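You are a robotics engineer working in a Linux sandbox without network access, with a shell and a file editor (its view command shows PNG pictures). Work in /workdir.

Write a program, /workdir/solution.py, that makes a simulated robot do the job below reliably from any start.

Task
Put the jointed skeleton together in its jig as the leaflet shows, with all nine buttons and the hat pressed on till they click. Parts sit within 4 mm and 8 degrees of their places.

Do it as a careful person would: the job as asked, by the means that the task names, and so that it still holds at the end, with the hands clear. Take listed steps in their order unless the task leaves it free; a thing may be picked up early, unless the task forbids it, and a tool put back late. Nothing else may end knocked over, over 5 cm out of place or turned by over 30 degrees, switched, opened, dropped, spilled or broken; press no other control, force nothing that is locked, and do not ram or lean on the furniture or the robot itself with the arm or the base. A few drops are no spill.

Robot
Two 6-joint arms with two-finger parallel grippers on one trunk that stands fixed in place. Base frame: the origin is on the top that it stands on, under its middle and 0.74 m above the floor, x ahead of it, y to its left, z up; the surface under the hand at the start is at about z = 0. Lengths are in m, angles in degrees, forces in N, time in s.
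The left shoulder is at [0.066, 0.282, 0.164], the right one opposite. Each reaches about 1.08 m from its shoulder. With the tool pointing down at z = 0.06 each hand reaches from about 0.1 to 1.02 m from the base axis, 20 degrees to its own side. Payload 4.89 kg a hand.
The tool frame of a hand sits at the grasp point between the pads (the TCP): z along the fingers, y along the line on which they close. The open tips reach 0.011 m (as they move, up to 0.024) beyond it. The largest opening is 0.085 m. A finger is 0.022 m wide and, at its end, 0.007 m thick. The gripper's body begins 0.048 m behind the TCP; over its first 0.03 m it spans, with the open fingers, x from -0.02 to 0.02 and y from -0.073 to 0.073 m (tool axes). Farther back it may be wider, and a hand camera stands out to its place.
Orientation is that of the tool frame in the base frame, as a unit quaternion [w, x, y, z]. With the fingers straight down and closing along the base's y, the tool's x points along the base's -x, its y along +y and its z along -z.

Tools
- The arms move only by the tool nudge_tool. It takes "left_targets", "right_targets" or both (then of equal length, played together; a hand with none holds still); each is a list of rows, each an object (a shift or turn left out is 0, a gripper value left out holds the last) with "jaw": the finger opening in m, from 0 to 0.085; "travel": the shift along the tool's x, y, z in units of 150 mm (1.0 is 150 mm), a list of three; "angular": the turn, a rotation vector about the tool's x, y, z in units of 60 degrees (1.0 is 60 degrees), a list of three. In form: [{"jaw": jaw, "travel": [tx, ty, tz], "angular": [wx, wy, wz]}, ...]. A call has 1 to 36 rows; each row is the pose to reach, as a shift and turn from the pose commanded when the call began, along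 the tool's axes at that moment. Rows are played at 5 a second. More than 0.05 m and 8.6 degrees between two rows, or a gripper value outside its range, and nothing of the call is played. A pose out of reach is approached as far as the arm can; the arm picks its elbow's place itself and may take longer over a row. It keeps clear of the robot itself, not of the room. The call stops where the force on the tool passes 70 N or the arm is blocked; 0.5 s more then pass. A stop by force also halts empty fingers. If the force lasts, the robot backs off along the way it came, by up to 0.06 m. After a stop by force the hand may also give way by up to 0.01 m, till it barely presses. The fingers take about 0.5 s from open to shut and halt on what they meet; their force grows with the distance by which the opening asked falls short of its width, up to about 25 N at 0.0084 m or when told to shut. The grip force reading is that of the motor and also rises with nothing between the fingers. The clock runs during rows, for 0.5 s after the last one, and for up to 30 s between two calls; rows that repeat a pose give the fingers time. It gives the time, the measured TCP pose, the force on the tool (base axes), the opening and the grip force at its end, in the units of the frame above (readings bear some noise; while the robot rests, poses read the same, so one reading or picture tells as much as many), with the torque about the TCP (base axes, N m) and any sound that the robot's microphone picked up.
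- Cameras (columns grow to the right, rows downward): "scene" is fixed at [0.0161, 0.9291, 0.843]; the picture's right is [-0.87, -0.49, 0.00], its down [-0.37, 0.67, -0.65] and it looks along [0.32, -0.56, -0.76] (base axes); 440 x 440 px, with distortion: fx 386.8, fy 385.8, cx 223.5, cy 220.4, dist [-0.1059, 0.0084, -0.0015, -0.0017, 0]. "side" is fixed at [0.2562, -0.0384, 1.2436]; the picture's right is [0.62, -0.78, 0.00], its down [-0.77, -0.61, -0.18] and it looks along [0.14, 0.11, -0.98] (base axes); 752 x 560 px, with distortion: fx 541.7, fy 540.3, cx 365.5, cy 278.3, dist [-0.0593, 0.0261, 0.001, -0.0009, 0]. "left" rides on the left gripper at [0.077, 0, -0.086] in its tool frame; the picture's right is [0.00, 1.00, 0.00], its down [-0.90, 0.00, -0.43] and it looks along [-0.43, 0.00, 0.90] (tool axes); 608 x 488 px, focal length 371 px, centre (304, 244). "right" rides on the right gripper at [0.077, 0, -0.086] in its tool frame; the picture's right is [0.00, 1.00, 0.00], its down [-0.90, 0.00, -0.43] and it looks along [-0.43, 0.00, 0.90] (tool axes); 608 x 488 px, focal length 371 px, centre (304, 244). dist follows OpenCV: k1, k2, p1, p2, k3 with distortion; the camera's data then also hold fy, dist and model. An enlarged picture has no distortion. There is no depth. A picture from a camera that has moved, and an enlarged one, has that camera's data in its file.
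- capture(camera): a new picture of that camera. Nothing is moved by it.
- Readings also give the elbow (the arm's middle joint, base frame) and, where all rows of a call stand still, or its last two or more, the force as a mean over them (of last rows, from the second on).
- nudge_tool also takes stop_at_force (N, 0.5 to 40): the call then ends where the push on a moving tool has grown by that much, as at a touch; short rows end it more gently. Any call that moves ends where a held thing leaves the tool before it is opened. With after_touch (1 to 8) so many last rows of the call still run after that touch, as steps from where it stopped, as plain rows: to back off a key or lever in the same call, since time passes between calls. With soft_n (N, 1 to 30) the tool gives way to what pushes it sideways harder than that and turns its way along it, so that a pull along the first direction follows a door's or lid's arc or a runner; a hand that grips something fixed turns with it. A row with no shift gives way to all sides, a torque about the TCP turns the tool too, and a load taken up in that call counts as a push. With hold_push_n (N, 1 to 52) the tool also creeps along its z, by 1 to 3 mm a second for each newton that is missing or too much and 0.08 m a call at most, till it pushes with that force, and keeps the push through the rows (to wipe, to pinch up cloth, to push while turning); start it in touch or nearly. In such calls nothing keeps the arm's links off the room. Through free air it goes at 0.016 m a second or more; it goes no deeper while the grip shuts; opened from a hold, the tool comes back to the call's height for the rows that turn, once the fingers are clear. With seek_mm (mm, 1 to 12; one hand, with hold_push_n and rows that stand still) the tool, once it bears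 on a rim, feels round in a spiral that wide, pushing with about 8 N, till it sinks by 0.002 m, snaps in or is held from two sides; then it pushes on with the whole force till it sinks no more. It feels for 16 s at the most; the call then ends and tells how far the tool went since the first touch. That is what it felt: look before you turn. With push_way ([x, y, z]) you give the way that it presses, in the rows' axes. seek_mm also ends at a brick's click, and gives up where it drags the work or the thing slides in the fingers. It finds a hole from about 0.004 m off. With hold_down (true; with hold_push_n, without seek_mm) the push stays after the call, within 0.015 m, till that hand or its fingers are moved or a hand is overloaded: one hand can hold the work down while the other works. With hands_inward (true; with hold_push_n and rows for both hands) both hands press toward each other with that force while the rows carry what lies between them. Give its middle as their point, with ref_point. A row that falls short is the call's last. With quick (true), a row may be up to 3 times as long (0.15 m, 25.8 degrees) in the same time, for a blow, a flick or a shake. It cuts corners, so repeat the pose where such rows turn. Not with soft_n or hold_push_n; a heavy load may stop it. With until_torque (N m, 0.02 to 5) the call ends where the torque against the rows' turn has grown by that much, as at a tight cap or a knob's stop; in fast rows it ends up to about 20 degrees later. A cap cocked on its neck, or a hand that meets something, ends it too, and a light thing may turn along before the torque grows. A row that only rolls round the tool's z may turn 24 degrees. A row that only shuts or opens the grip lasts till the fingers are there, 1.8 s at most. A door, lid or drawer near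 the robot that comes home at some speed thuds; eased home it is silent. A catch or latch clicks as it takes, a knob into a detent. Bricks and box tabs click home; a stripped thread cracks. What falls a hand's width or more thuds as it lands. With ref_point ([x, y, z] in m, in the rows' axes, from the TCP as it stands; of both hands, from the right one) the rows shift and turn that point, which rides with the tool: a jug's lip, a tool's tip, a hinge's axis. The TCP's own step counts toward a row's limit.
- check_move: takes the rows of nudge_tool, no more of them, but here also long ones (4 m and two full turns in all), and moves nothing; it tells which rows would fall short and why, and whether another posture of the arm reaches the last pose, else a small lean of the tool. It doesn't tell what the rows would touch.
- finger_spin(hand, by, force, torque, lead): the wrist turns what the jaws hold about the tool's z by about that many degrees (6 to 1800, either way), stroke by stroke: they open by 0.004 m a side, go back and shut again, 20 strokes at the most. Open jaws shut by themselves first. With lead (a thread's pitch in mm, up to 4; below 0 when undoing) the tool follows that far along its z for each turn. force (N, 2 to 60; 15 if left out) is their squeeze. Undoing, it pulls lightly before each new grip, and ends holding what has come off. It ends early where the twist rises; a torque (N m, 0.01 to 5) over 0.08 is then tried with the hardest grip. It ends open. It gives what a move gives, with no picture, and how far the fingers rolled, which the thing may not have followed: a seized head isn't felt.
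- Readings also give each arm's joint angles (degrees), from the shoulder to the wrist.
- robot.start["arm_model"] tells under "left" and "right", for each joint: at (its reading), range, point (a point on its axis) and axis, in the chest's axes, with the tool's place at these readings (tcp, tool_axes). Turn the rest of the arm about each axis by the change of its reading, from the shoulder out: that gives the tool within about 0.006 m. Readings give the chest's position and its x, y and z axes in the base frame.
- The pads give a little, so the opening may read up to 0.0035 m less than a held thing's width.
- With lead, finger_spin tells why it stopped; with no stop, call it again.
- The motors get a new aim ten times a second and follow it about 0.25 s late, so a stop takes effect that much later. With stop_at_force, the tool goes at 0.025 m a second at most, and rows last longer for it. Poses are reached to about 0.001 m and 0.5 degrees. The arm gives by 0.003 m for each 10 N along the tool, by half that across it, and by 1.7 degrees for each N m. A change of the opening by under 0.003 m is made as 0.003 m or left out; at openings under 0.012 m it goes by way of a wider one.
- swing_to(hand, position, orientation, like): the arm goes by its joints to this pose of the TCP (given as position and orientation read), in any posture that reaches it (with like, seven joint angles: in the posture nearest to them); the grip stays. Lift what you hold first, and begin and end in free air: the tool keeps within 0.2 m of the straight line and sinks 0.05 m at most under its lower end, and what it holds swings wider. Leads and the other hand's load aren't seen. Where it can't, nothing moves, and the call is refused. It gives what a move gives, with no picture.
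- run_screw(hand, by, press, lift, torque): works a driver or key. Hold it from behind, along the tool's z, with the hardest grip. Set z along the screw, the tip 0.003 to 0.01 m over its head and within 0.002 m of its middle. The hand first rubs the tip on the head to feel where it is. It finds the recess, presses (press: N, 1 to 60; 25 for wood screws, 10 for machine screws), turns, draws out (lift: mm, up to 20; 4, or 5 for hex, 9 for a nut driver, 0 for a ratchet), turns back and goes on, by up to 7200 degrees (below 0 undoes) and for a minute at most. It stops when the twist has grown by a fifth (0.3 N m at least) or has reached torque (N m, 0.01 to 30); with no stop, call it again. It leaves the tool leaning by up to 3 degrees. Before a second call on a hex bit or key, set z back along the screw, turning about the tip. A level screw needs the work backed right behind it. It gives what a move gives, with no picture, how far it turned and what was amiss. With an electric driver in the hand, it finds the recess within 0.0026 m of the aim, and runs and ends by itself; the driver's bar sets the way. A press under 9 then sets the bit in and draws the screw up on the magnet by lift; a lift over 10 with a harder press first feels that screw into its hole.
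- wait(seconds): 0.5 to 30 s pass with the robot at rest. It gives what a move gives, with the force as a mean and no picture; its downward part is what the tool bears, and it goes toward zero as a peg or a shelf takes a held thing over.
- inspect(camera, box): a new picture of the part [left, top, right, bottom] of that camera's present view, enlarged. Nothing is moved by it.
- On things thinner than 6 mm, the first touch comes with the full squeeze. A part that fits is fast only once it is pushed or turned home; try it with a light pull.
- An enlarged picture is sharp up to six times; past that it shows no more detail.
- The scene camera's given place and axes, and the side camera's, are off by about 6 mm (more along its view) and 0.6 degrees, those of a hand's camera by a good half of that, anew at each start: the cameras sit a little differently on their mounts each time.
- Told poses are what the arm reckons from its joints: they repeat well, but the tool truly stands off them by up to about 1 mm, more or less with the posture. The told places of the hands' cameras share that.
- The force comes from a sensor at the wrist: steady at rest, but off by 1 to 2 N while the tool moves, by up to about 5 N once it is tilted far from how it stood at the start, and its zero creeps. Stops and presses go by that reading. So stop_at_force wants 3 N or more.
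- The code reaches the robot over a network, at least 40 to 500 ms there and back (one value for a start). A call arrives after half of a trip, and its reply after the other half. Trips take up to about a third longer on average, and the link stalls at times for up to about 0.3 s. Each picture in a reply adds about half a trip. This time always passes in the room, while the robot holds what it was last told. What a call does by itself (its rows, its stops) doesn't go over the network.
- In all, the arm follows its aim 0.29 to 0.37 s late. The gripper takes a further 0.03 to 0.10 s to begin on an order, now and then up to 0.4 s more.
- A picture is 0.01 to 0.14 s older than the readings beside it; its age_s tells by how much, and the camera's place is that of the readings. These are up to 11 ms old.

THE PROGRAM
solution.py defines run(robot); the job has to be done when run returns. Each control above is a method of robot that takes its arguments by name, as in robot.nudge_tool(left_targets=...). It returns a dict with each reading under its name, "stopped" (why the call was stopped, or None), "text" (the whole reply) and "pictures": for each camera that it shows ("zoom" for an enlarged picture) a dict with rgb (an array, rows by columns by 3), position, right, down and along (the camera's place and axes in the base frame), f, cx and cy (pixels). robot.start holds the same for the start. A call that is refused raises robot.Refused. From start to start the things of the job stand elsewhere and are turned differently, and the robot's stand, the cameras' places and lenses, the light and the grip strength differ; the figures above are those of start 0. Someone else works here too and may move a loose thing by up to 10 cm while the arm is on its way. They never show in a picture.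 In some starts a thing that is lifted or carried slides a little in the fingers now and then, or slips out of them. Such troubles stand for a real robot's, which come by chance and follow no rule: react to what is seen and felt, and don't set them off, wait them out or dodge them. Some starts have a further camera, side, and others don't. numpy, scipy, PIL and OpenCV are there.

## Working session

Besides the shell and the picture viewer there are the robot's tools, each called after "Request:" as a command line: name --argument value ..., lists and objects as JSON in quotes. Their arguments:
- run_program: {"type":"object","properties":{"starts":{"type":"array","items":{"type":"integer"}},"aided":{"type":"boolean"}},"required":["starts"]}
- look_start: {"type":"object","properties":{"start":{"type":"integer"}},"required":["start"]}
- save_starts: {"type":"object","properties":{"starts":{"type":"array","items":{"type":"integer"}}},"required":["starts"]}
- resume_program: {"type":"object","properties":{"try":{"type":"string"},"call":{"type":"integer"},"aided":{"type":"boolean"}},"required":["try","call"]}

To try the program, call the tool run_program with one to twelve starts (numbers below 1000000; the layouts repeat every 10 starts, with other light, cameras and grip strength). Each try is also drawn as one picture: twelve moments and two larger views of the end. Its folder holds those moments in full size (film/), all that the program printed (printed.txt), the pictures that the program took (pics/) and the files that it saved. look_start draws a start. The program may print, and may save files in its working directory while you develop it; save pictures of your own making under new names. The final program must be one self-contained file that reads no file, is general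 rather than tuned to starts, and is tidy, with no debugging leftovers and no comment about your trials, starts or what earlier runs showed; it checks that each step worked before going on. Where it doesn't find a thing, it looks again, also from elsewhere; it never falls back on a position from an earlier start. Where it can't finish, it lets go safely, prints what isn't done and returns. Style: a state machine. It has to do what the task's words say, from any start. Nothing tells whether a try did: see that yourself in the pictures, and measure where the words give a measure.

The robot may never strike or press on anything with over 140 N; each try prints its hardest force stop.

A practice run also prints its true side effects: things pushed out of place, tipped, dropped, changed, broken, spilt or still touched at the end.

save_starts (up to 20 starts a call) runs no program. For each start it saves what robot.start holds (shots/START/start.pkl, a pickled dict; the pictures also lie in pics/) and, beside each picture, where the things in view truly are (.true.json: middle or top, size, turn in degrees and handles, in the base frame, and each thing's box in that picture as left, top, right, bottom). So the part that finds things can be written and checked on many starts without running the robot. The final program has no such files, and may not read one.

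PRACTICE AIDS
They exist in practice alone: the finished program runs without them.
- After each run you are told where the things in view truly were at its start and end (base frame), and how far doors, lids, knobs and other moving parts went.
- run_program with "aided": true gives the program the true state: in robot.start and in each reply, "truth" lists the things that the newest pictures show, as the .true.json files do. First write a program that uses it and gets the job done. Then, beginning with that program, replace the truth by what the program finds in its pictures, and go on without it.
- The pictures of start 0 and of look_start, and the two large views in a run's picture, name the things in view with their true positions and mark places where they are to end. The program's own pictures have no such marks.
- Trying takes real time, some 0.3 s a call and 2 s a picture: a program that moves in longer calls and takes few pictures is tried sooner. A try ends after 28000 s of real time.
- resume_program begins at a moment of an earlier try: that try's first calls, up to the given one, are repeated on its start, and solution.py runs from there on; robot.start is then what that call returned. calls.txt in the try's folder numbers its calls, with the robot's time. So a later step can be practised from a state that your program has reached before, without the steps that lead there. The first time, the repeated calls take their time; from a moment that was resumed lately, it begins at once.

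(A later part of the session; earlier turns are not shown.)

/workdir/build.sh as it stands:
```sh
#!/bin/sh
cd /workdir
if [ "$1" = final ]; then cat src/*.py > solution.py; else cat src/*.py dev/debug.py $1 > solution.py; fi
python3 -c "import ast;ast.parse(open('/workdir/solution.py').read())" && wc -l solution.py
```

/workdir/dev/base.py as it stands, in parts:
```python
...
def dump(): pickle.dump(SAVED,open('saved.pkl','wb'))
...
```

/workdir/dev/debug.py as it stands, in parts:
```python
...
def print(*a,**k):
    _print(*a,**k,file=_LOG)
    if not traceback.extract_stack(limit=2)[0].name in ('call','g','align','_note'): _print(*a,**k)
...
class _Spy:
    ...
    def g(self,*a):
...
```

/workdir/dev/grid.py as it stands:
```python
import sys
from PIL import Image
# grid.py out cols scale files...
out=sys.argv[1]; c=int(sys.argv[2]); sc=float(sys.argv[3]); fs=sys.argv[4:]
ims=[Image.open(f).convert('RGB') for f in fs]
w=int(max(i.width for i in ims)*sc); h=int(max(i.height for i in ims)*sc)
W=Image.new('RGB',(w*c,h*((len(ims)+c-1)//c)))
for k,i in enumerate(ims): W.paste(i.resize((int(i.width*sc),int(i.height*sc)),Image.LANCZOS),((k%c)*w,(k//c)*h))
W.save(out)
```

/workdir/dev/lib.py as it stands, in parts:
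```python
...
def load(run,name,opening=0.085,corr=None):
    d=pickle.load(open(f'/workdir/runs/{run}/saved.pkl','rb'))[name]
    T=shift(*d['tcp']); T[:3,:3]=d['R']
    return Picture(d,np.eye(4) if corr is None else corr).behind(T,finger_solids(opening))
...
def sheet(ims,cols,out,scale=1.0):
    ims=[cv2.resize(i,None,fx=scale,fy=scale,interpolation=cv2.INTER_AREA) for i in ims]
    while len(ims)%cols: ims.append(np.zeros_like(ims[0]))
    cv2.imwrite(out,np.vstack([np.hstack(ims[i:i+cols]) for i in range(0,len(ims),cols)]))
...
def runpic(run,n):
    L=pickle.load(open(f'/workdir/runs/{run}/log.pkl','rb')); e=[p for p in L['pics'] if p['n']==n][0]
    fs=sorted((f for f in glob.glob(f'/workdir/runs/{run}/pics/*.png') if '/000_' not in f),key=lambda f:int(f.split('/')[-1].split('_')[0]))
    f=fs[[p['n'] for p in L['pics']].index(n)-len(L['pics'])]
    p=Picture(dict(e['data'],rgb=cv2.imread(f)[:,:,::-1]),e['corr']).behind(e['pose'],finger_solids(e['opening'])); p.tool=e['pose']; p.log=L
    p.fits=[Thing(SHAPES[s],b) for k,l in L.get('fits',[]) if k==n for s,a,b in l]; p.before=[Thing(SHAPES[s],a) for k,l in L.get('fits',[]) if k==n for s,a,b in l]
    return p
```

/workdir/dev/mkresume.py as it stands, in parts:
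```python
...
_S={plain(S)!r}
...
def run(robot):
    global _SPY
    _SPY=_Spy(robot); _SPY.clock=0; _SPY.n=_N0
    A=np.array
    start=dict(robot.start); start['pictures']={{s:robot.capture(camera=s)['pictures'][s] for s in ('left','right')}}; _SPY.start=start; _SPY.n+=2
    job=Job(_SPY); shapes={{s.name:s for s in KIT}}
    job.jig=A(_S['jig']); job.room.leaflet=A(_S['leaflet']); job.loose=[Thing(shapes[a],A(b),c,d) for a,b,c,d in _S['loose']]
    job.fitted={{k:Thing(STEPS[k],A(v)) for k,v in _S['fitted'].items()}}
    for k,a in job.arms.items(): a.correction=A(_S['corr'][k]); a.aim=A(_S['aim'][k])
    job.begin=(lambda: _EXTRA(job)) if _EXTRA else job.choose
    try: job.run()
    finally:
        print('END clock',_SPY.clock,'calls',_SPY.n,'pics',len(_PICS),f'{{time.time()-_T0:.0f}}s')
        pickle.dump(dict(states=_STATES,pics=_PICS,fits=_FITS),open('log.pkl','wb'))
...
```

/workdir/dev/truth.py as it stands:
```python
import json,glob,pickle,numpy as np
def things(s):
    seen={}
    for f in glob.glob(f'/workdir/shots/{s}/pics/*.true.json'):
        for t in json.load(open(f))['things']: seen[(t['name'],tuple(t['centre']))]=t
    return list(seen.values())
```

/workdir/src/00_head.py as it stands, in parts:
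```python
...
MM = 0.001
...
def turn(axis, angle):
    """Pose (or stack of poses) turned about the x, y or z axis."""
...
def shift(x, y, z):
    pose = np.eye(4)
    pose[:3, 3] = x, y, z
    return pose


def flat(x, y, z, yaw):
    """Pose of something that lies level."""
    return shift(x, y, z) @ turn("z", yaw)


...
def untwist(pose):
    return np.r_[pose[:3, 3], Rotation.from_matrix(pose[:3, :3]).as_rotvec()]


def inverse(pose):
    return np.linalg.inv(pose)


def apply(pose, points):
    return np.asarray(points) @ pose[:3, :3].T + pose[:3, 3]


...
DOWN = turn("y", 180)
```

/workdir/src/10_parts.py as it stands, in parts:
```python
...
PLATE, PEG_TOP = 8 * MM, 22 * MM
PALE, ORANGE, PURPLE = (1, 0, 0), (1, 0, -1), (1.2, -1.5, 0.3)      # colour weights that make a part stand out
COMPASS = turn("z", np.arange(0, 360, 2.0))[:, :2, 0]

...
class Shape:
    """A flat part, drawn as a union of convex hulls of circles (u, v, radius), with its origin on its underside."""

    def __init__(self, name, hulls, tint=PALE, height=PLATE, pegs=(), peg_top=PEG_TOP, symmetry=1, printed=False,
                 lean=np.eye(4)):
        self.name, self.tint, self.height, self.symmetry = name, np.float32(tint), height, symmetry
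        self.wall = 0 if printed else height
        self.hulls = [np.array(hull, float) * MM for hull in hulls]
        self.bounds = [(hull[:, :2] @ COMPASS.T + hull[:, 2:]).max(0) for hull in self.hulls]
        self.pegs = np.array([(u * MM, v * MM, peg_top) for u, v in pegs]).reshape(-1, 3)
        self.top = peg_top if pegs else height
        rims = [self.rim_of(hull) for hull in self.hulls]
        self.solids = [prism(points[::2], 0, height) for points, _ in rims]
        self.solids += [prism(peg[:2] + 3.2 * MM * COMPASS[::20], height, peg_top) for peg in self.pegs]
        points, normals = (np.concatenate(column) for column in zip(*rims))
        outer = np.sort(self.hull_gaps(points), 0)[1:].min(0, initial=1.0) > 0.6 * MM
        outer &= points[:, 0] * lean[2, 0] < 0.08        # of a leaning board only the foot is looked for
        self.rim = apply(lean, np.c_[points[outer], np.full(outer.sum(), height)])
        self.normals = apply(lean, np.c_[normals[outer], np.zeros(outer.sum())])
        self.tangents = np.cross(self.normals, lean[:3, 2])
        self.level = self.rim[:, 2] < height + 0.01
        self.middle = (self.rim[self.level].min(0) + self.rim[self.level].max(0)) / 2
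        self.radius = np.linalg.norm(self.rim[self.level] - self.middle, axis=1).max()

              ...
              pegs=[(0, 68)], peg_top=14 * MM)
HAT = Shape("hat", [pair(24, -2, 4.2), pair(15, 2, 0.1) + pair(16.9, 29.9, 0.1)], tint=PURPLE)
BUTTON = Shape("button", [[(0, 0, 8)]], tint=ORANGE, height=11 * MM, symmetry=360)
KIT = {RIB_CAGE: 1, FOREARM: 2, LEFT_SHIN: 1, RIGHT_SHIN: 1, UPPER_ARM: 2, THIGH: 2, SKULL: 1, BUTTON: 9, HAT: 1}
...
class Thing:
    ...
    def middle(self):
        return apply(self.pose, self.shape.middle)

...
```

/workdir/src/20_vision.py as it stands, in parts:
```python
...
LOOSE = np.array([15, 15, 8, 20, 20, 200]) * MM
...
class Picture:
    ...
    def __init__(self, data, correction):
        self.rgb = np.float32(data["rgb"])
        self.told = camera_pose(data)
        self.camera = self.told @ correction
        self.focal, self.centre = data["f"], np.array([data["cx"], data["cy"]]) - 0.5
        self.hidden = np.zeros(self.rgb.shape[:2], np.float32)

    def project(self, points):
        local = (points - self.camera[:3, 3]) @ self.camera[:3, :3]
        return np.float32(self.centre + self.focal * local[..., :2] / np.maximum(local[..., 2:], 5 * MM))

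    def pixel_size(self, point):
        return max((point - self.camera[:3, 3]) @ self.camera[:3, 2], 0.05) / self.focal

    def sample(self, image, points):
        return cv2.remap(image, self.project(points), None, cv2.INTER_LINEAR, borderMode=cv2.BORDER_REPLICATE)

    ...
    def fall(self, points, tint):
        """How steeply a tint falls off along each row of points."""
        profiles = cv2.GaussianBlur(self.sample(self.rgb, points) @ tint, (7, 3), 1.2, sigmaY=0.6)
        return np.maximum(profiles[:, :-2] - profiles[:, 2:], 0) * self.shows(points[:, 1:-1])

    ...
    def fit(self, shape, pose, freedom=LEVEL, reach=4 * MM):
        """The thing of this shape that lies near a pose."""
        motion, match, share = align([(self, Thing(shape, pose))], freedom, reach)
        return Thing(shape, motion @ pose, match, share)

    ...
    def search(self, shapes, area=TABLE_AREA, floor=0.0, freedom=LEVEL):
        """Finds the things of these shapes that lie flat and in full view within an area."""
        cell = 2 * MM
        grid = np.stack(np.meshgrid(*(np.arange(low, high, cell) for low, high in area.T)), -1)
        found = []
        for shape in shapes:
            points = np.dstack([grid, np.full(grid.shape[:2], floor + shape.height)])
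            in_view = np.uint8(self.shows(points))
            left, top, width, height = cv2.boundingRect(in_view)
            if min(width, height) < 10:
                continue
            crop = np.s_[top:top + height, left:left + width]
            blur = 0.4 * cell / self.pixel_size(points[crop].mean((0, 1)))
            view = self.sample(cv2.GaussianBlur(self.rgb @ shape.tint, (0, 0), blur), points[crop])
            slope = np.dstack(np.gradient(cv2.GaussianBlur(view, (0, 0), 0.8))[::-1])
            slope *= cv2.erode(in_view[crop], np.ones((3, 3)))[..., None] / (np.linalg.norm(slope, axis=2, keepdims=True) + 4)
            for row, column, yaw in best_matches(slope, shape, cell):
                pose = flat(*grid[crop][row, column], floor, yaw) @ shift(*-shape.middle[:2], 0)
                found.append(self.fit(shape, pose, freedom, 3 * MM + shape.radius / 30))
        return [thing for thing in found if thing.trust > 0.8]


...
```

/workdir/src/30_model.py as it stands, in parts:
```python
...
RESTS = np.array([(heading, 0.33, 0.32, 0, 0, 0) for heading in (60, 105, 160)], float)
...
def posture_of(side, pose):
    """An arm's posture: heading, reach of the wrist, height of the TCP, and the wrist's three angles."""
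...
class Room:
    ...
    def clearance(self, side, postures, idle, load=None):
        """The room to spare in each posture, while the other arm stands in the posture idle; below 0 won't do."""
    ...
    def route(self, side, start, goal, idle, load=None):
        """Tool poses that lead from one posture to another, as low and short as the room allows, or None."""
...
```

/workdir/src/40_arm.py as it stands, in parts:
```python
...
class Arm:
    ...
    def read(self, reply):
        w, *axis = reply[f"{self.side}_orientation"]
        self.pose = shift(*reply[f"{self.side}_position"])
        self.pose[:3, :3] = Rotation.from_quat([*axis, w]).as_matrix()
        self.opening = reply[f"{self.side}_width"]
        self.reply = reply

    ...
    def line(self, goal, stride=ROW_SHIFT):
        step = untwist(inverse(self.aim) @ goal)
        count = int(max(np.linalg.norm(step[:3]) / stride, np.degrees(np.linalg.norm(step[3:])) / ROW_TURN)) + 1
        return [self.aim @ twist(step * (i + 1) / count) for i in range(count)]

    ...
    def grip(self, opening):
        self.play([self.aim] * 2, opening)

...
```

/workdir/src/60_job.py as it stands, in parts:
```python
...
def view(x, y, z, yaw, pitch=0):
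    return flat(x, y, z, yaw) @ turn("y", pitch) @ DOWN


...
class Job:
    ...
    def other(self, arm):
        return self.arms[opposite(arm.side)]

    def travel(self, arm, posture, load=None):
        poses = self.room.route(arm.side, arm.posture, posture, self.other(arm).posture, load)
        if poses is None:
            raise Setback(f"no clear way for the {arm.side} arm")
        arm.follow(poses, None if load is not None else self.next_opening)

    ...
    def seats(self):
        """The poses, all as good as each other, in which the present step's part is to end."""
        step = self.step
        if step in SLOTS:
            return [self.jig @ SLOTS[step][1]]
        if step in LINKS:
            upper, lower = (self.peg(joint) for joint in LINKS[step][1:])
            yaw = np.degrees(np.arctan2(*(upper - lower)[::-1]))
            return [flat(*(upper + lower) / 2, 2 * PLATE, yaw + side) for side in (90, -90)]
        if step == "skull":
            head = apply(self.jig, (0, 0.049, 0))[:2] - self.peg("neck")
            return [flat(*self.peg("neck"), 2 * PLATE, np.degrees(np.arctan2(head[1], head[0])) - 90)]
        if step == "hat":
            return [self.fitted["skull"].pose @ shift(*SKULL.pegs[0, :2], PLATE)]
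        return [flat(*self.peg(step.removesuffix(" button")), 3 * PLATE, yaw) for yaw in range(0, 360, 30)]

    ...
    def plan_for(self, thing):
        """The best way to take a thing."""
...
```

```bash
cd /workdir && python3 - <<'EOF'
import re
p='src/10_parts.py'; s=open(p).read()
s=s.replace('''PALE, ORANGE, PURPLE = (1, 0, 0), (1, 0, -1), (1.2, -1.5, 0.3)      # colour weights that make a part stand out
''','')
s=s.replace('tint=PALE, height','tint="pale", height').replace('name, np.float32(tint), height','name, tint, height').replace('tint=PURPLE','tint="purple"').replace('tint=ORANGE','tint="orange"')
open(p,'w').write(s)
p='src/20_vision.py'; s=open(p).read()
s=s.replace('''        self.rgb = np.float32(data["rgb"])
''','''        self.rgb = np.float32(data["rgb"])
        red, green, blue = np.moveaxis(np.log(self.rgb + 15), 2, 0)
        self.tints = {"pale": self.rgb[..., 0].copy(), "orange": 90 * (red - blue), "purple": 120 * red - 150 * green + 30 * blue}
''')
s=s.replace('self.sample(self.rgb, points) @ tint','self.sample(self.tints[tint], points)').replace('self.rgb @ shape.tint','self.tints[shape.tint]')
open(p,'w').write(s)
EOF
cat > dev/t_survey.py <<'EOF'
exec(open('/workdir/dev/lib.py').read())
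for s in map(int,sys.argv[1:] or (10,41,22,3,34,25,6,27,28,9)):
    found=[]; t0=time.time()
    for side in ('left','right'):
        for i in range(5):
            p=load(f'009_start{s}',f'{side}{i}'); found+=p.search([BUTTON,HAT],freedom=LOOSE)
    d=[]
    for t in sorted(found,key=lambda t:-t.trust):
        if all(np.linalg.norm(t.middle-o.middle)>0.02 for o in d): d.append(t)
    d=[t for t in d if not (t.middle[0]>0.5 and abs(t.middle[1])<0.35 and False)]
    print(s,[(k.name,sum(t.shape is k for t in d)) for k in (BUTTON,HAT)],[round(t.trust,2) for t in d],f'{time.time()-t0:.0f}s')
EOF
python3 dev/t_survey.py
python3 - <<'EOF'
exec(open('/workdir/dev/lib.py').read())
p=runpic('013_start0',263); t=p.before[0]
r=p.fit(BUTTON,t.pose,np.array([1, 1, 0.3, 1, 1, 0.1])*MM,3*MM); print((r.pose-t.pose)[:3,3]*1e3,r.match,r.share)
EOF
python3 dev/mkresume.py 013_start0 253 && ./build.sh /tmp/resume.py; sed -n '252,254p' runs/013_start0/calls.txt
```

```text
10 [('button', 12), ('hat', 1)] [np.float64(1.0), np.float64(1.0), np.float64(1.0), np.float64(1.0), np.float64(1.0), np.float64(1.0), np.float64(1.0), np.float64(0.97), np.float64(0.88), np.float64(0.84), np.float64(0.84), np.float64(0.84), np.float64(0.82)] 7s
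41 [('button', 7), ('hat', 1)] [np.float64(1.0), np.float64(1.0), np.float64(1.0), np.float64(1.0), np.float64(1.0), np.float64(1.0), np.float64(1.0), np.float64(0.96)] 7s
22 [('button', 7), ('hat', 1)] [np.float64(1.0), np.float64(1.0), np.float64(1.0), np.float64(1.0), np.float64(1.0), np.float64(0.99), np.float64(0.94), np.float64(0.86)] 7s
3 [('button', 8), ('hat', 1)] [np.float64(1.0), np.float64(1.0), np.float64(1.0), np.float64(0.98), np.float64(0.98), np.float64(0.98), np.float64(0.96), np.float64(0.94), np.float64(0.82)] 7s
34 [('button', 8), ('hat', 1)] [np.float64(1.0), np.float64(1.0), np.float64(1.0), np.float64(1.0), np.float64(0.98), np.float64(0.94), np.float64(0.91), np.float64(0.9), np.float64(0.86)] 7s
25 [('button', 8), ('hat', 1)] [np.float64(1.0), np.float64(1.0), np.float64(1.0), np.float64(1.0), np.float64(0.98), np.float64(0.9), np.float64(0.88), np.float64(0.84), np.float64(0.8)] 6s
6 [('button', 8), ('hat', 1)] [np.float64(1.0), np.float64(1.0), np.float64(1.0), np.float64(0.98), np.float64(0.96), np.float64(0.92), np.float64(0.88), np.float64(0.88), np.float64(0.86)] 6s
27 [('button', 7), ('hat', 1)] [np.float64(1.0), np.float64(1.0), np.float64(1.0), np.float64(1.0), np.float64(1.0), np.float64(1.0), np.float64(0.95), np.float64(0.94)] 7s
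28 [('button', 10), ('hat', 1)] [np.float64(1.0), np.float64(1.0), np.float64(1.0), np.float64(1.0), np.float64(1.0), np.float64(1.0), np.float64(1.0), np.float64(1.0), np.float64(0.97), np.float64(0.96), np.float64(0.84)] 7s
9 [('button', 7), ('hat', 1)] [np.float64(1.0), np.float64(1.0), np.float64(0.94), np.float64(0.92), np.float64(0.92), np.float64(0.88), np.float64(0.88), np.float64(0.88)] 7s
[-1.12256837  0.19317599 -0.10252618] 0.5652173913043478 0.46
1231 solution.py
252 531.2 s nudge_tool
253 531.6 s capture
254 534.5 s nudge_tool
```

```bash
cd /workdir && python3 - <<'EOF'
exec(open('/workdir/dev/lib.py').read())
np.set_printoptions(suppress=True,precision=2,linewidth=200)
p=runpic('013_start0',263); t=p.before[0]
r=p.fit(BUTTON,t.pose,np.array([1, 1, 0.3, 1, 1, 0.1])*MM,3*MM)
print(apply(inverse(p.tool),[t.pose[:3,3],r.pose[:3,3]])*1e3)
sc=10; ims=[]
for img in (255*(p.rgb/255)**0.6, np.dstack([np.clip(p.tints['orange']*1.5+50,0,255)]*3)):
    im=cv2.resize(np.uint8(img[:,:,::-1]),None,fx=sc,fy=sc,interpolation=cv2.INTER_CUBIC)
    for th,c in ((t,(255,0,0)),(r,(0,255,0))):
        for dz in (0,-0.011):
            for u in (p.project(apply(th.pose,BUTTON.rim+(0,0,dz)))+0.5)*sc-0.5: cv2.circle(im,(int(u[0]),int(u[1])),2,c,-1)
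    ims.append(im[2850:3650,2550:3300])
sheet(ims,2,'/tmp/g.png')
EOF
```

```text
[[ 0.29  0.37 26.81]
 [ 1.43  0.26 26.91]]
```

View /tmp/g.png

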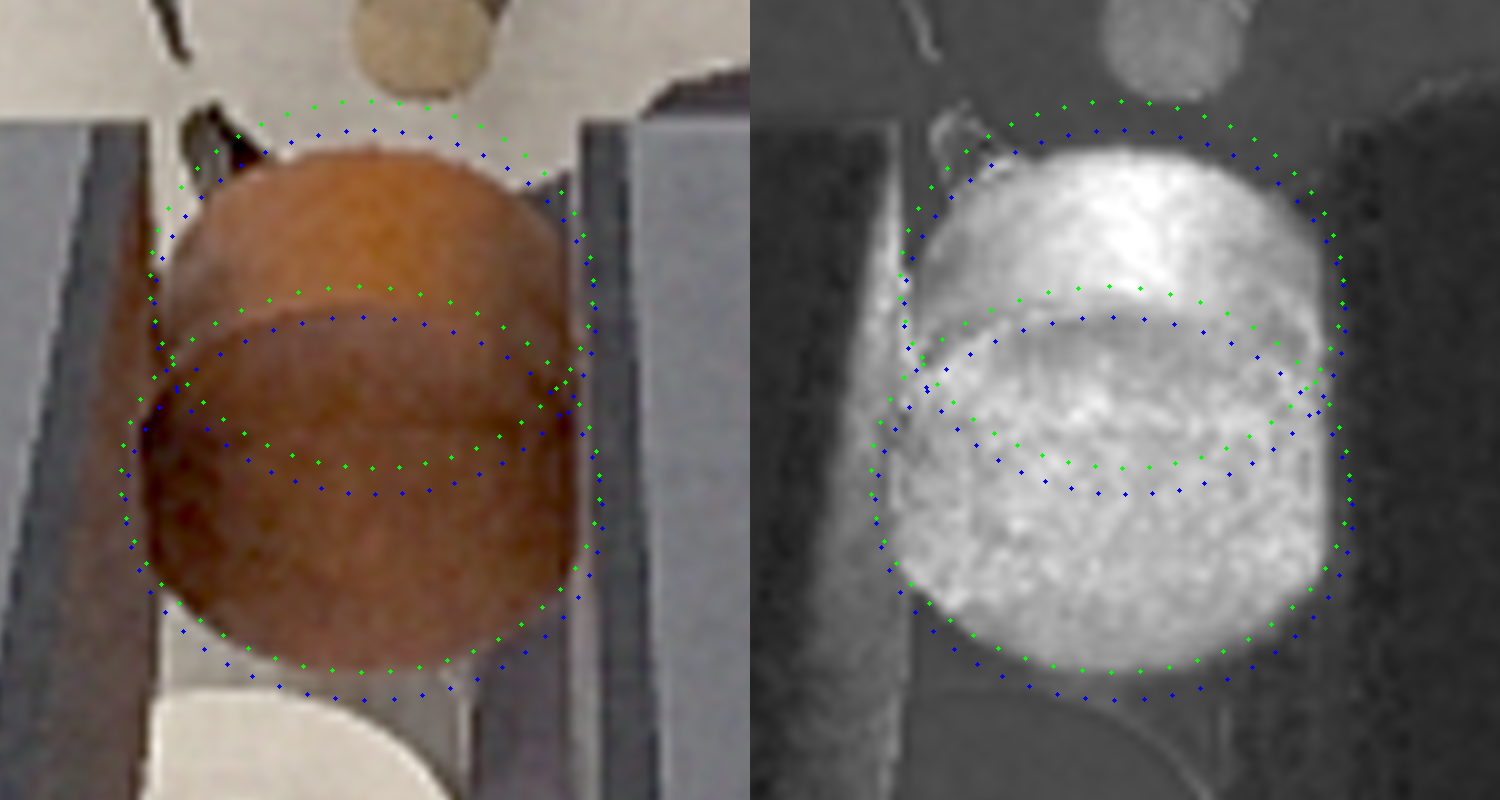

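```bash
cd /workdir && python3 - <<'EOF'
exec(open('/workdir/dev/lib.py').read())
np.set_printoptions(suppress=True,precision=2,linewidth=200)
p=runpic('013_start0',256); t=p.fits[0]
sc=5; ims=[]
for img in (255*(p.rgb/255)**0.6, np.dstack([np.clip(p.tints['orange']*1.0+50,0,255)]*3)):
    im=cv2.resize(np.uint8(img[:,:,::-1]),None,fx=sc,fy=sc,interpolation=cv2.INTER_CUBIC)
    for th,c in ((t,(0,255,0)),):
        for dz in (0,-0.011):
            for u in (p.project(apply(th.pose,BUTTON.rim+(0,0,dz)))+0.5)*sc-0.5: cv2.circle(im,(int(u[0]),int(u[1])),2,c,-1)
    ims.append(im[750:1550,1150:1900])
sheet(ims,2,'/tmp/g.png')
print(p.pixel_size(t.middle)*1e3)
print([t for t in truth_things(0) if 'button' in t['name']][0])
EOF
```

```text
0.15631946081062267
{'name': 'orange button', 'centre': [0.39, 0.371, 0.006], 'size': [0.016, 0.016, 0.011], 'yaw': 164.0, 'tilt': 0, 'foot_top_z': [0.0, 0.011]}
```

View /tmp/g.png

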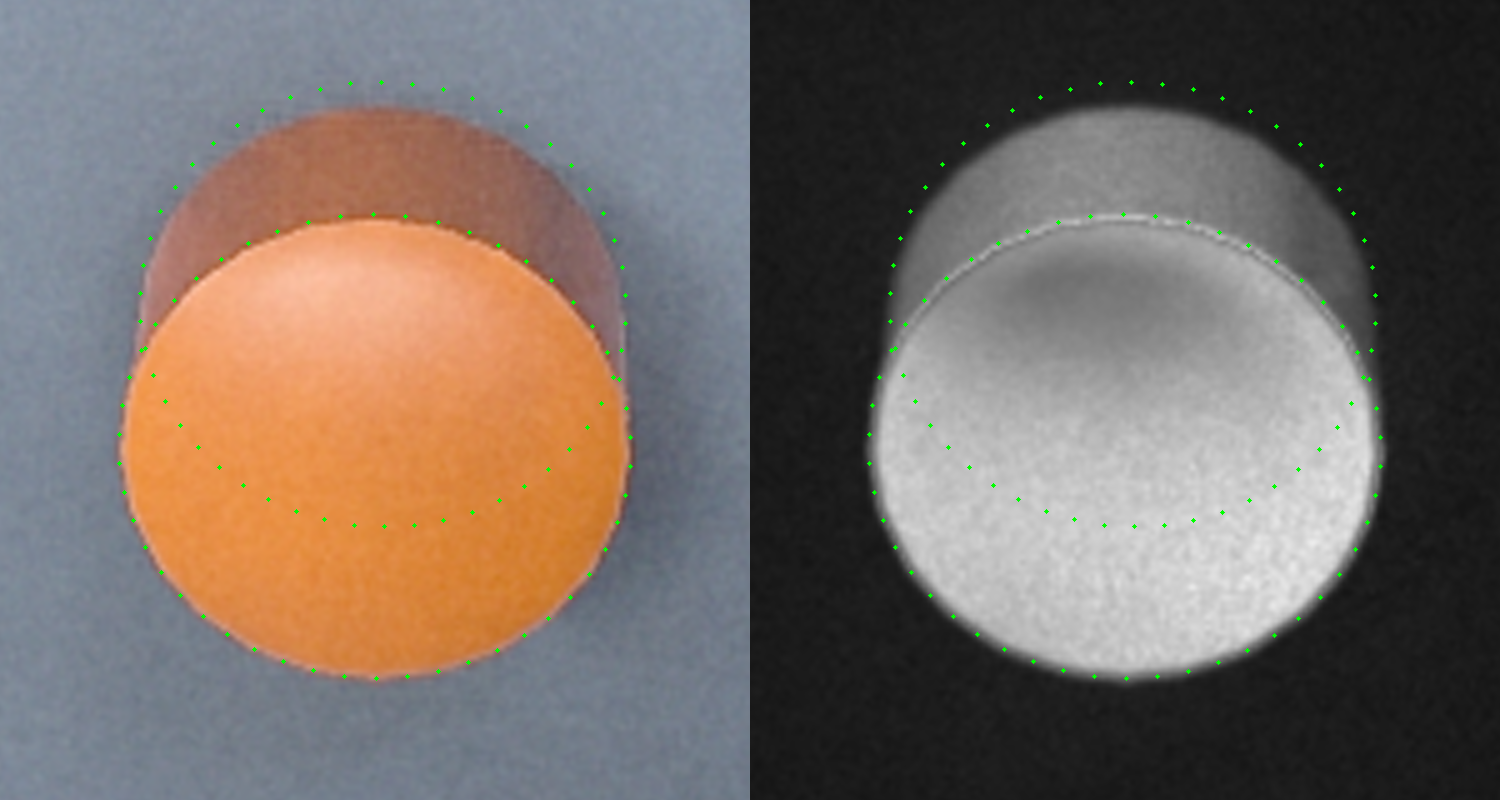

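```bash
cd /workdir && python3 - <<'EOF'
exec(open('/workdir/dev/lib.py').read())
np.set_printoptions(suppress=True,precision=2,linewidth=200)
from scipy.optimize import minimize
for n in (256,263):
    p=runpic('013_start0',n); t=p.before[0]
    g=cv2.GaussianBlur(np.log(p.rgb+15),(0,0),0.8); G=np.sqrt((np.gradient(g,axis=0)**2+np.gradient(g,axis=1)**2).sum(2)).astype(np.float32)
    d=p.camera[:2,3]-t.pose[:2,3]; a0=np.arctan2(d[1],d[0])
    A=np.linspace(0,2*np.pi,120); B=a0+np.linspace(-1.0,1.0,40)
    if n==263: A=np.r_[B,B+np.pi]
    def cost(v):
        x,y,h,r=v*MM
        top=np.c_[x+r*np.cos(A),y+r*np.sin(A),h+0*A]; bot=np.c_[x+r*np.cos(B),y+r*np.sin(B),0*B]
        return -p.sample(G,(np.r_[top,bot]+t.pose[:3,3])[None]).mean()
    best=min((minimize(cost,[dx,dy,h,7.9],method='Nelder-Mead',options=dict(initial_simplex=np.array([dx,dy,h,7.9])+np.r_[np.zeros((1,4)),0.4*np.eye(4)])) for dx in (-1.5,-.5,.5) for dy in (-.5,.5) for h in (8,9,10)),key=lambda r:r.fun)
    print(n,best.x,best.fun)
EOF
```

```text
256 [-0.43  0.03  9.29  7.98] -0.31690651178359985
263 [ 0.3  -0.39  9.36  7.83] -0.3629349172115326
```

```bash
cd /workdir && grep -E "stop_at_force|approach/|check/[^a]|carry/[^a]" runs/012_start0/log.txt | cut -c1-125 | head -34
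```

```text
    pic#52 approach/rib cage: d=[-0.98 -0.87 -1.02] rot=[-0.03  0.01  0.26] match=0.98 share=0.61
    #57 nudge_tool r n=5 {'stop_at_force': 7} -> p=[264.9 364.7  24.4] F=[0.0, -1.0, 0.5] w=0.0232  
    pic#61 carry/rib cage: d=[ 0.16  0.41 -1.29] rot=[-0.19  0.14  0.08] match=0.99 share=0.31
    #66 nudge_tool r n=6 {'stop_at_force': 10} -> p=[344.2  96.9  33.8] F=[0.2, -0.3, 1.1] w=0.0161  
    pic#69 check/rib cage: d=[-0.27  0.3  -0.22] rot=[-0.08  0.06  0.04] match=0.98 share=0.60
    pic#72 approach/forearm: d=[-0.19 -1.74 -0.25] rot=[-0.    0.01  0.37] match=0.93 share=0.85
    #74 nudge_tool r n=5 {'stop_at_force': 7} -> p=[ 317.4 -195.8   25.5] F=[0.8, 0.0, 0.0] w=0.0199  
    pic#78 carry/forearm: d=[-0.09  0.1  -0.2 ] rot=[ 0.21 -0.02  0.49] match=0.97 share=0.30
    #80 nudge_tool r n=6 {'stop_at_force': 10} -> p=[246.  102.8  34.1] F=[-0.6, -1.5, 6.2] w=0.0137  
    pic#83 check/forearm: d=[ 0.2  -0.35  0.82] rot=[0.08 0.1  0.04] match=0.93 share=0.85
    pic#87 approach/forearm: d=[-1.78  0.05 -0.2 ] rot=[-0.    0.   -0.02] match=0.97 share=0.82
    #89 nudge_tool l n=5 {'stop_at_force': 7} -> p=[129.4 614.1  27.3] F=[0.3, -0.1, 0.1] w=0.0211  
    #94 nudge_tool l n=6 {'stop_at_force': 4} -> p=[257.4 652.2  27.2] F=[0.0, -0.2, -0.2] w=0.0137 {'stopped in row 6 (left 
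    pic#98 approach/forearm: d=[-0.99  1.78 -0.34] rot=[-0.01  0.   -0.31] match=0.97 share=0.83
    #101 nudge_tool l n=5 {'stop_at_force': 7} -> p=[255.5 651.1  25.9] F=[0.4, 0.0, 0.1] w=0.0204  
    pic#106 carry/forearm: d=[-0.36  0.76 -0.42] rot=[-0.14 -0.06 -0.52] match=0.97 share=0.30
    #111 nudge_tool l n=6 {'stop_at_force': 10} -> p=[446.6 103.4  34.7] F=[-0.3, 0.3, 5.3] w=0.0137  
    pic#114 check/forearm: d=[0.61 0.21 0.89] rot=[ 0.11 -0.13  0.21] match=0.96 share=0.86
    pic#116 approach/left shin: d=[ 0.33  0.59 -0.47] rot=[0.   0.01 0.13] match=1.00 share=0.98
    #121 nudge_tool l n=5 {'stop_at_force': 7} -> p=[587.  618.3  25.1] F=[0.1, 0.4, -0.2] w=0.0208  
    pic#126 carry/left shin: d=[-0.18  1.5  -0.72] rot=[-0.26  0.08 -0.17] match=0.95 share=0.54
    #131 nudge_tool l n=6 {'stop_at_force': 10} -> p=[296.4 -41.1  34.1] F=[-0.1, 1.5, 4.9] w=0.0137  
    pic#134 check/left shin: d=[ 0.45 -0.59  0.15] rot=[-0.11 -0.49  0.18] match=0.99 share=0.95
    pic#137 approach/right shin: d=[ 0.48 -0.72 -0.53] rot=[0.01 0.   0.03] match=0.99 share=0.97
    #142 nudge_tool l n=5 {'stop_at_force': 7} -> p=[ 456.1 -189.6   25.2] F=[0.9, -0.5, 0.1] w=0.0208  
    pic#147 carry/right shin: d=[-1.35  0.95 -0.71] rot=[-0.4   0.51 -0.08] match=0.95 share=0.54
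    #152 nudge_tool l n=6 {'stop_at_force': 10} -> p=[394.7 -39.8  34.2] F=[-0.9, 1.8, 5.8] w=0.0137  
    pic#155 check/right shin: d=[0.87 0.26 0.4 ] rot=[-0.05  0.2  -0.08] match=0.99 share=0.95
    pic#158 approach/upper arm: d=[-0.85  0.63 -0.56] rot=[-0.01  0.01  0.05] match=1.00 share=0.93
    #163 nudge_tool l n=5 {'stop_at_force': 7} -> p=[339.2 672.1  25.4] F=[0.6, -0.2, 0.2] w=0.0208  
    pic#167 carry/upper arm: d=[-0.17  0.51 -0.7 ] rot=[-0.27  0.29 -0.26] match=0.95 share=0.40
    #172 nudge_tool l n=8 {'stop_at_force': 10} -> p=[274.2 149.1  42.4] F=[0.5, -0.3, 0.9] w=0.0137 {'stopped in row 8 (left
    pic#175 check/upper arm: d=[-0.01 -0.08  0.48] rot=[-0.02  0.46  0.12] match=0.98 share=0.95
    pic#178 approach/upper arm: d=[ 0.73 -0.47 -0.49] rot=[ 0.01  0.   -0.12] match=1.00 share=1.00
```

```bash
cd /workdir && python3 - <<'EOF'
p='src/10_parts.py'; s=open(p).read()
s=s.replace('BUTTON = Shape("button", [[(0, 0, 8)]], tint="orange", height=11 * MM, symmetry=360)','BUTTON = Shape("button", [[(0, 0, 8)]], tint="orange", height=9.3 * MM, symmetry=360)')
open(p,'w').write(s)
p='src/60_job.py'; s=open(p).read()
s=s.replace('2 * PLATE, ','2 * PLATE + 0.9 * MM, ').replace('3 * PLATE, ','3 * PLATE + 0.9 * MM, ')
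open(p,'w').write(s)
EOF
sed -i 's/o\[.text.\]\[:400\]/o["text"][:900]/' dev/debug.py; ./build.sh /tmp/resume.py
```

```text
1231 solution.py
```

Request:
resume_program --try "013_start0" --call 253

```text
start 0: the program ran to its end; ended at 546 s after 7 calls; force stops 0; side effects: none; picture: runs/014_start0/film.png
truly, at the start (base frame, m): rib cage middle [0.269, 0.396, 0.011], turned -6.0 degrees; forearm bone middle [0.138, 0.618, 0.011], turned 120.0 degrees; shin bone middle [0.584, 0.629, 0.011], turned -100.0 degrees; forearm bone middle [0.328, -0.19, 0.011], turned 125.0 degrees; shin bone middle [0.445, -0.187, 0.011], turned -165.0 degrees; skull middle [0.105, -0.23, 0.007], turned -104.0 degrees; upper arm bone middle [0.34, 0.672, 0.004], turned 147.0 degrees; thigh bone middle [0.605, 0.53, 0.004], turned 122.0 degrees; upper arm bone middle [0.666, -0.343, 0.004], turned 1.0 degrees; thigh bone middle [0.639, -0.139, 0.004], turned -11.0 degrees; orange button middle [0.39, 0.371, 0.006], turned 164.0 degrees; orange button middle [0.427, 0.415, 0.006], turned 71.0 degrees; orange button middle [0.592, 0.46, 0.006], turned 11.0 degrees; orange button middle [0.449, 0.513, 0.006], turned -9.0 degrees; orange button middle [0.472, -0.414, 0.006], turned -11.0 degrees; orange button middle [0.272, -0.347, 0.006], turned -72.0 degrees
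truly, at the end (base frame, m): rib cage middle [0.345, 0.128, 0.02], turned 0.0 degrees; forearm bone middle [0.449, 0.093, 0.02], turned 14.0 degrees; shin bone middle [0.287, -0.047, 0.02], turned 6.0 degrees; forearm bone middle [0.245, 0.091, 0.02], turned -8.0 degrees; shin bone middle [0.404, -0.047, 0.02], turned -6.0 degrees; skull middle [0.346, 0.227, 0.024], turned -1.0 degrees; upper arm bone middle [0.275, 0.149, 0.021], turned 133.0 degrees; thigh bone middle [0.385, 0.027, 0.021], turned 17.0 degrees; upper arm bone middle [0.416, 0.149, 0.021], turned 48.0 degrees; thigh bone middle [0.305, 0.028, 0.021], turned -16.0 degrees; orange button middle [0.39, 0.371, 0.006], turned 164.0 degrees; orange button middle [0.427, 0.415, 0.006], turned 71.0 degrees; orange button middle [0.592, 0.46, 0.006], turned 11.0 degrees; orange button middle [0.449, 0.513, 0.006], turned -9.0 degrees; orange button middle [0.472, -0.414, 0.006], turned -11.0 degrees; orange button middle [0.571, -0.234, 0.006], turned 41.0 degrees
neck button: the arm fell short
END clock 546.1 calls 260 pics 1 67s
```

```bash
cd /workdir && cut -c1-250 runs/014_start0/log.txt; tail -9 runs/014_start0/calls.txt | cut -c1-200; python3 -c "
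import pickle,numpy as np
np.set_printoptions(suppress=True,precision=4)
L=pickle.load(open('runs/013_start0/log.pkl','rb')); print(L['states'][253]['aim'])"
```

```text
[0s #255 61s] neck button: right at (88.1,-320.1,-0.0 y0.0 t0.0) direct=False lean=45 idle=60.0 cost=20.5
    pic#259 approach/button: d=[-1.27 -0.88  0.  ] rot=[-0.  0. -0.] match=1.00 share=1.00
neck button: the arm fell short
END clock 546.1 calls 260 pics 1 67s
252 531.2 s nudge_tool
253 531.6 s capture
254 532.1 s capture
255 532.5 s capture
256 536.9 s nudge_tool
257 541.8 s nudge_tool
258 543.9 s nudge_tool
259 544.2 s inspect
260 546.1 s nudge_tool
{'left': array([[-0.0128, -0.9999, -0.0037,  0.3464],
       [-0.9999,  0.0128,  0.0086,  0.1934],
       [-0.0085,  0.0038, -1.    ,  0.1082],
       [ 0.    ,  0.    ,  0.    ,  1.    ]]), 'right': array([[ 0.2588,  0.9659, -0.    ,  0.104 ],
       [ 0.9659, -0.2588, -0.    , -0.7734],
       [-0.    , -0.    , -1.    ,  0.32  ],
       [ 0.    , -0.    ,  0.    ,  1.    ]])}
```

```bash
cd /workdir && ls runs/014_start0/film runs/014_start0/pics | head -40; python3 dev/grid.py /tmp/g.png 2 1 $(ls runs/014_start0/film/*end* 2>/dev/null | head -2)
```

```text
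runs/014_start0/film:
00_429s.png
01_429s.png
02_452s.png
03_452s.png
04_476s.png
05_476s.png
06_502s.png
07_502s.png
08_529s.png
09_529s.png
10_546s.png
11_546s.png

runs/014_start0/pics:
295_left.json
295_left.png
296_left.json
296_left.png
297_right.json
297_right.png
301_zoom.json
301_zoom.pngTraceback (most recent call last):
  File "/workdir/dev/grid.py", line 6, in <module>
    w=int(max(i.width for i in ims)*sc); h=int(max(i.height for i in ims)*sc)
          ~~~^^^^^^^^^^^^^^^^^^^^^^
ValueError: max() iterable argument is empty
```

```bash
cd /workdir && python3 dev/grid.py /tmp/g.png 2 1 runs/014_start0/film/11_546s.png runs/014_start0/pics/301_zoom.png
```

```text
(no output)
```

View /tmp/g.png

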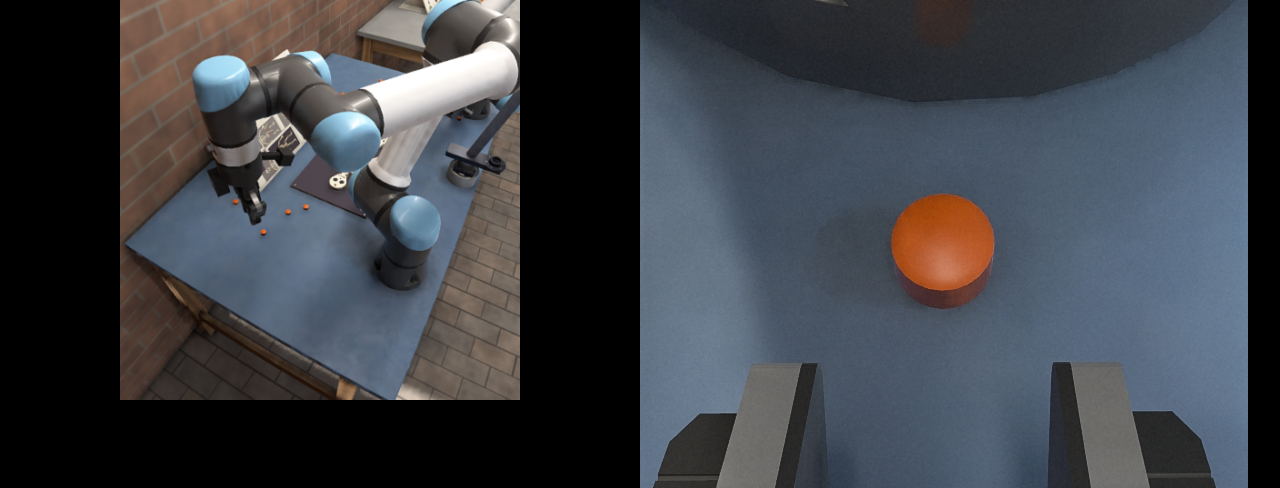

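```bash
cd /workdir && python3 - <<'EOF'
p='dev/mkresume.py'; s=open(p).read()
s=s.replace("_N0={n}","_N0={int(sys.argv[3]) if len(sys.argv)>3 else n}")
s=s.replace("a.aim=A(_S['aim'][k])","a.aim=A(_S['aim'][k]) if _N0=={n} else a.aim")
open(p,'w').write(s)
EOF
python3 dev/mkresume.py 013_start0 253 259; cat >> /tmp/resume.py <<'EOF'
def rows_for(arm,poses):
    steps=[untwist(inverse(arm.aim)@p) for p in poses]
    return [{"travel": (s[:3] / 0.15).tolist(), "angular": (np.degrees(s[3:]) / 60).tolist()} for s in steps]
def _EXTRA(job):
    arm=job.arms['right']; R=_SPY._r
    print(arm.pose)
    th=min(job.loose,key=lambda t:np.linalg.norm(t.middle[:2]-(0.088,-0.32))); plan=job.plan_for(th)
    tool=th.pose@plan.grip.hold
    o=R.check_move(right_targets=rows_for(arm,arm.line(tool,0.01))); print({k:v for k,v in o.items() if k!='pictures'})
    o=R.nudge_tool(right_targets=rows_for(arm,arm.line(tool,0.01))); print(o['text'])
EOF
./build.sh /tmp/resume.py
```

```text
1241 solution.py
```

Request:
resume_program --try "014_start0" --call 259

```text
start 0: the program crashed; ended at 545 s after 2 calls; force stops 0; side effects: none; picture: runs/015_start0/film.png
truly, at the start (base frame, m): rib cage middle [0.269, 0.396, 0.011], turned -6.0 degrees; forearm bone middle [0.138, 0.618, 0.011], turned 120.0 degrees; shin bone middle [0.584, 0.629, 0.011], turned -100.0 degrees; forearm bone middle [0.328, -0.19, 0.011], turned 125.0 degrees; shin bone middle [0.445, -0.187, 0.011], turned -165.0 degrees; skull middle [0.105, -0.23, 0.007], turned -104.0 degrees; upper arm bone middle [0.34, 0.672, 0.004], turned 147.0 degrees; thigh bone middle [0.605, 0.53, 0.004], turned 122.0 degrees; upper arm bone middle [0.666, -0.343, 0.004], turned 1.0 degrees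; thigh bone middle [0.639, -0.139, 0.004], turned -11.0 degrees; orange button middle [0.39, 0.371, 0.006], turned 164.0 degrees; orange button middle [0.427, 0.415, 0.006], turned 71.0 degrees; orange button middle [0.592, 0.46, 0.006], turned 11.0 degrees; orange button middle [0.449, 0.513, 0.006], turned -9.0 degrees; orange button middle [0.472, -0.414, 0.006], turned -11.0 degrees; orange button middle [0.272, -0.347, 0.006], turned -72.0 degrees
truly, at the end (base frame, m): rib cage middle [0.345, 0.128, 0.02], turned 0.0 degrees; forearm bone middle [0.449, 0.093, 0.02], turned 14.0 degrees; shin bone middle [0.287, -0.047, 0.02], turned 6.0 degrees; forearm bone middle [0.245, 0.091, 0.02], turned -8.0 degrees; shin bone middle [0.404, -0.047, 0.02], turned -6.0 degrees; skull middle [0.346, 0.227, 0.024], turned -1.0 degrees; upper arm bone middle [0.275, 0.149, 0.021], turned 133.0 degrees; thigh bone middle [0.385, 0.027, 0.021], turned 17.0 degrees; upper arm bone middle [0.416, 0.149, 0.021], turned 48.0 degrees; thigh bone middle [0.305, 0.028, 0.021], turned -16.0 degrees; orange button middle [0.39, 0.371, 0.006], turned 164.0 degrees; orange button middle [0.427, 0.415, 0.006], turned 71.0 degrees; orange button middle [0.592, 0.46, 0.006], turned 11.0 degrees; orange button middle [0.449, 0.513, 0.006], turned -9.0 degrees; orange button middle [0.472, -0.414, 0.006], turned -11.0 degrees; orange button middle [0.272, -0.347, 0.006], turned -72.0 degrees
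[[-0.18 -0.97 -0.19  0.1 ]
 [-0.68  0.26 -0.69 -0.26]
 [ 0.71  0.   -0.7   0.08]
 [ 0.    0.    0.    1.  ]]
END clock 0 calls 261 pics 0 7s
Traceback (most recent call last):
  File "solution.py", line 1228, in run
    try: job.run()
         ~~~~~~~^^
  File "solution.py", line 815, in run
    state = state()
  File "solution.py", line 1227, in <lambda>
    job.begin=(lambda: _EXTRA(job)) if _EXTRA else job.choose
                       ~~~~~~^^^^^
  File "solution.py", line 1238, in _EXTRA
    th=min(job.loose,key=lambda t:np.linalg.norm(t.middle[:2]-(0.088,-0.32))); plan=job.plan_for(th)
                                                                                    ~~~~~~~~~~~~^^^^
  File "solution.py", line 935, in plan_for
    ends = np.array([[seat, carried(seat)] for seat in self.seats()])[None] @ holds[fits][:, None, None]
                                                       ~~~~~~~~~~^^
  File "solution.py", line 905, in seats
    return [flat(*self.peg(step.removesuffix(" button")), 3 * PLATE + 0.9 * MM, yaw) for yaw in range(0, 360, 30)]
                           ^^^^^^^^^^^^^^^^^
AttributeError: 'NoneType' object has no attribute 'removesuffix'
```

```bash
cd /workdir && sed -i "s/    arm=job.arms\['right'\]; R=_SPY._r/    arm=job.arms['right']; R=_SPY._r; job.step='neck button'/; s/^    print(arm.pose)//" /tmp/resume.py && ./build.sh /tmp/resume.py
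```

```text
1241 solution.py
```

Request:
resume_program --try "014_start0" --call 259

```text
start 0: the program ran to its end; ended at 549 s after 4 calls; force stops 0; side effects: none; picture: runs/016_start0/film.png
truly, at the start (base frame, m): rib cage middle [0.269, 0.396, 0.011], turned -6.0 degrees; forearm bone middle [0.138, 0.618, 0.011], turned 120.0 degrees; shin bone middle [0.584, 0.629, 0.011], turned -100.0 degrees; forearm bone middle [0.328, -0.19, 0.011], turned 125.0 degrees; shin bone middle [0.445, -0.187, 0.011], turned -165.0 degrees; skull middle [0.105, -0.23, 0.007], turned -104.0 degrees; upper arm bone middle [0.34, 0.672, 0.004], turned 147.0 degrees; thigh bone middle [0.605, 0.53, 0.004], turned 122.0 degrees; upper arm bone middle [0.666, -0.343, 0.004], turned 1.0 degrees; thigh bone middle [0.639, -0.139, 0.004], turned -11.0 degrees; orange button middle [0.39, 0.371, 0.006], turned 164.0 degrees; orange button middle [0.427, 0.415, 0.006], turned 71.0 degrees; orange button middle [0.592, 0.46, 0.006], turned 11.0 degrees; orange button middle [0.449, 0.513, 0.006], turned -9.0 degrees; orange button middle [0.472, -0.414, 0.006], turned -11.0 degrees; orange button middle [0.272, -0.347, 0.006], turned -72.0 degrees
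truly, at the end (base frame, m): rib cage middle [0.345, 0.128, 0.02], turned 0.0 degrees; forearm bone middle [0.449, 0.093, 0.02], turned 14.0 degrees; shin bone middle [0.287, -0.047, 0.02], turned 6.0 degrees; forearm bone middle [0.245, 0.091, 0.02], turned -8.0 degrees; shin bone middle [0.404, -0.047, 0.02], turned -6.0 degrees; skull middle [0.346, 0.227, 0.024], turned -1.0 degrees; upper arm bone middle [0.275, 0.149, 0.021], turned 133.0 degrees; thigh bone middle [0.385, 0.027, 0.021], turned 17.0 degrees; upper arm bone middle [0.416, 0.149, 0.021], turned 48.0 degrees; thigh bone middle [0.305, 0.028, 0.021], turned -16.0 degrees; orange button middle [0.39, 0.371, 0.006], turned 164.0 degrees; orange button middle [0.427, 0.415, 0.006], turned 71.0 degrees; orange button middle [0.592, 0.46, 0.006], turned 11.0 degrees; orange button middle [0.449, 0.513, 0.006], turned -9.0 degrees; orange button middle [0.472, -0.414, 0.006], turned -11.0 degrees; orange button middle [0.272, -0.347, 0.006], turned -72.0 degrees
{'stopped': None, 'text': 'every row is in reach', 'every row is in reach': ''}
clock: 548.5
left_position: [0.3405, 0.6387, 0.3205]
left_orientation: [0.002, -0.5, 0.866, -0.003]
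left_contact_force: [0.3, 0.0, -0.2]
left_moment: [-0.01, 0.03, 0.0]
left_width: 0.0288
left_finger_force: 0.1
left_joint angles: [-60.4, -22.6, 0.0, 111.7, 89.2, 89.6, -0.4]
left_elbow: [-0.0149, 0.2751, 0.5559]
right_position: [0.0909, -0.3101, 0.028]
right_orientation: [-0.303, -0.564, 0.731, -0.235]
right_contact_force: [-0.3, -1.7, 0.7]
right_moment: [0.2, -0.05, 0.04]
right_width: 0.0236
right_finger_force: 0.2
right_joint angles: [47.0, -6.4, 0.0, 151.4, 103.6, 109.7, -20.8]
right_elbow: [0.023, -0.4499, 0.586]
right joints allow a turn about the tool's z of: [0.0, -30.0]
chest position: [0.0002, 0.0001, 0.1642]
chest axes: [[1.0, 0.0, 0.0], [0.0, 1.0, 0.0], [0.0, 0.0, 1.0]]
END clock 0 calls 261 pics 0 3s
```

```bash
cd /workdir && python3 dev/mkresume.py 013_start0 253 259; cat >> /tmp/resume.py <<'EOF'
def rows_for(arm,poses):
    steps=[untwist(inverse(arm.aim)@p) for p in poses]
    return [{"travel": (s[:3] / 0.15).tolist(), "angular": (np.degrees(s[3:]) / 60).tolist()} for s in steps]
def _EXTRA(job):
    R=_SPY._r; rng=np.random.default_rng(0); out=[]
    arm=job.arms['right']; job.next_opening=0.023
    for side in ('right','left'):
        arm=job.arms[side]
        if side=='left':
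            job.travel(job.arms['right'],RESTS[0]); job.travel(arm,posture_of('left',view(0.3,-0.1,0.25,0)))
        else: job.travel(arm,np.array([0,0.3,0.15,0,0,0.]))
        idle=job.other(arm).posture; n=0
        while n<(420 if side=='right' else 200):
            a=rng.uniform(-20,100); r=rng.uniform(0.09,0.27 if side=='right' else 0.17)
            pose=flat(0.06+r*np.cos(np.radians(a)),-0.42+r*np.sin(np.radians(a)),rng.uniform(0.02,0.08),rng.uniform(0,360))@turn('y',rng.choice([0,15,30,45,-15,-30,-45]))@DOWN
            po=posture_of(side,pose); c=job.room.clearance(side,po,idle)[0]
            if not -0.018<c<0.012: continue
            back=pose@shift(0,0,-0.07)
            if job.room.clearance(side,posture_of(side,back),idle)[0]<c: continue
            way=job.room.route(side,arm.posture,posture_of(side,back),idle)
            if way is None: continue
            way=list(way[np.linspace(0,len(way)-1,min(len(way),10)).astype(int)])+[pose@shift(0,0,-d) for d in (0.05,0.03,0.02,0.01,0)]
            try: o=R.check_move(**{side+'_targets':rows_for(arm,way)})
            except R.Refused as e: continue
            out.append((side,np.array(way),idle,o['text'])); n+=1
    pickle.dump(out,open('checks.pkl','wb'))
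EOF
./build.sh /tmp/resume.py
```

```text
1257 solution.py
```

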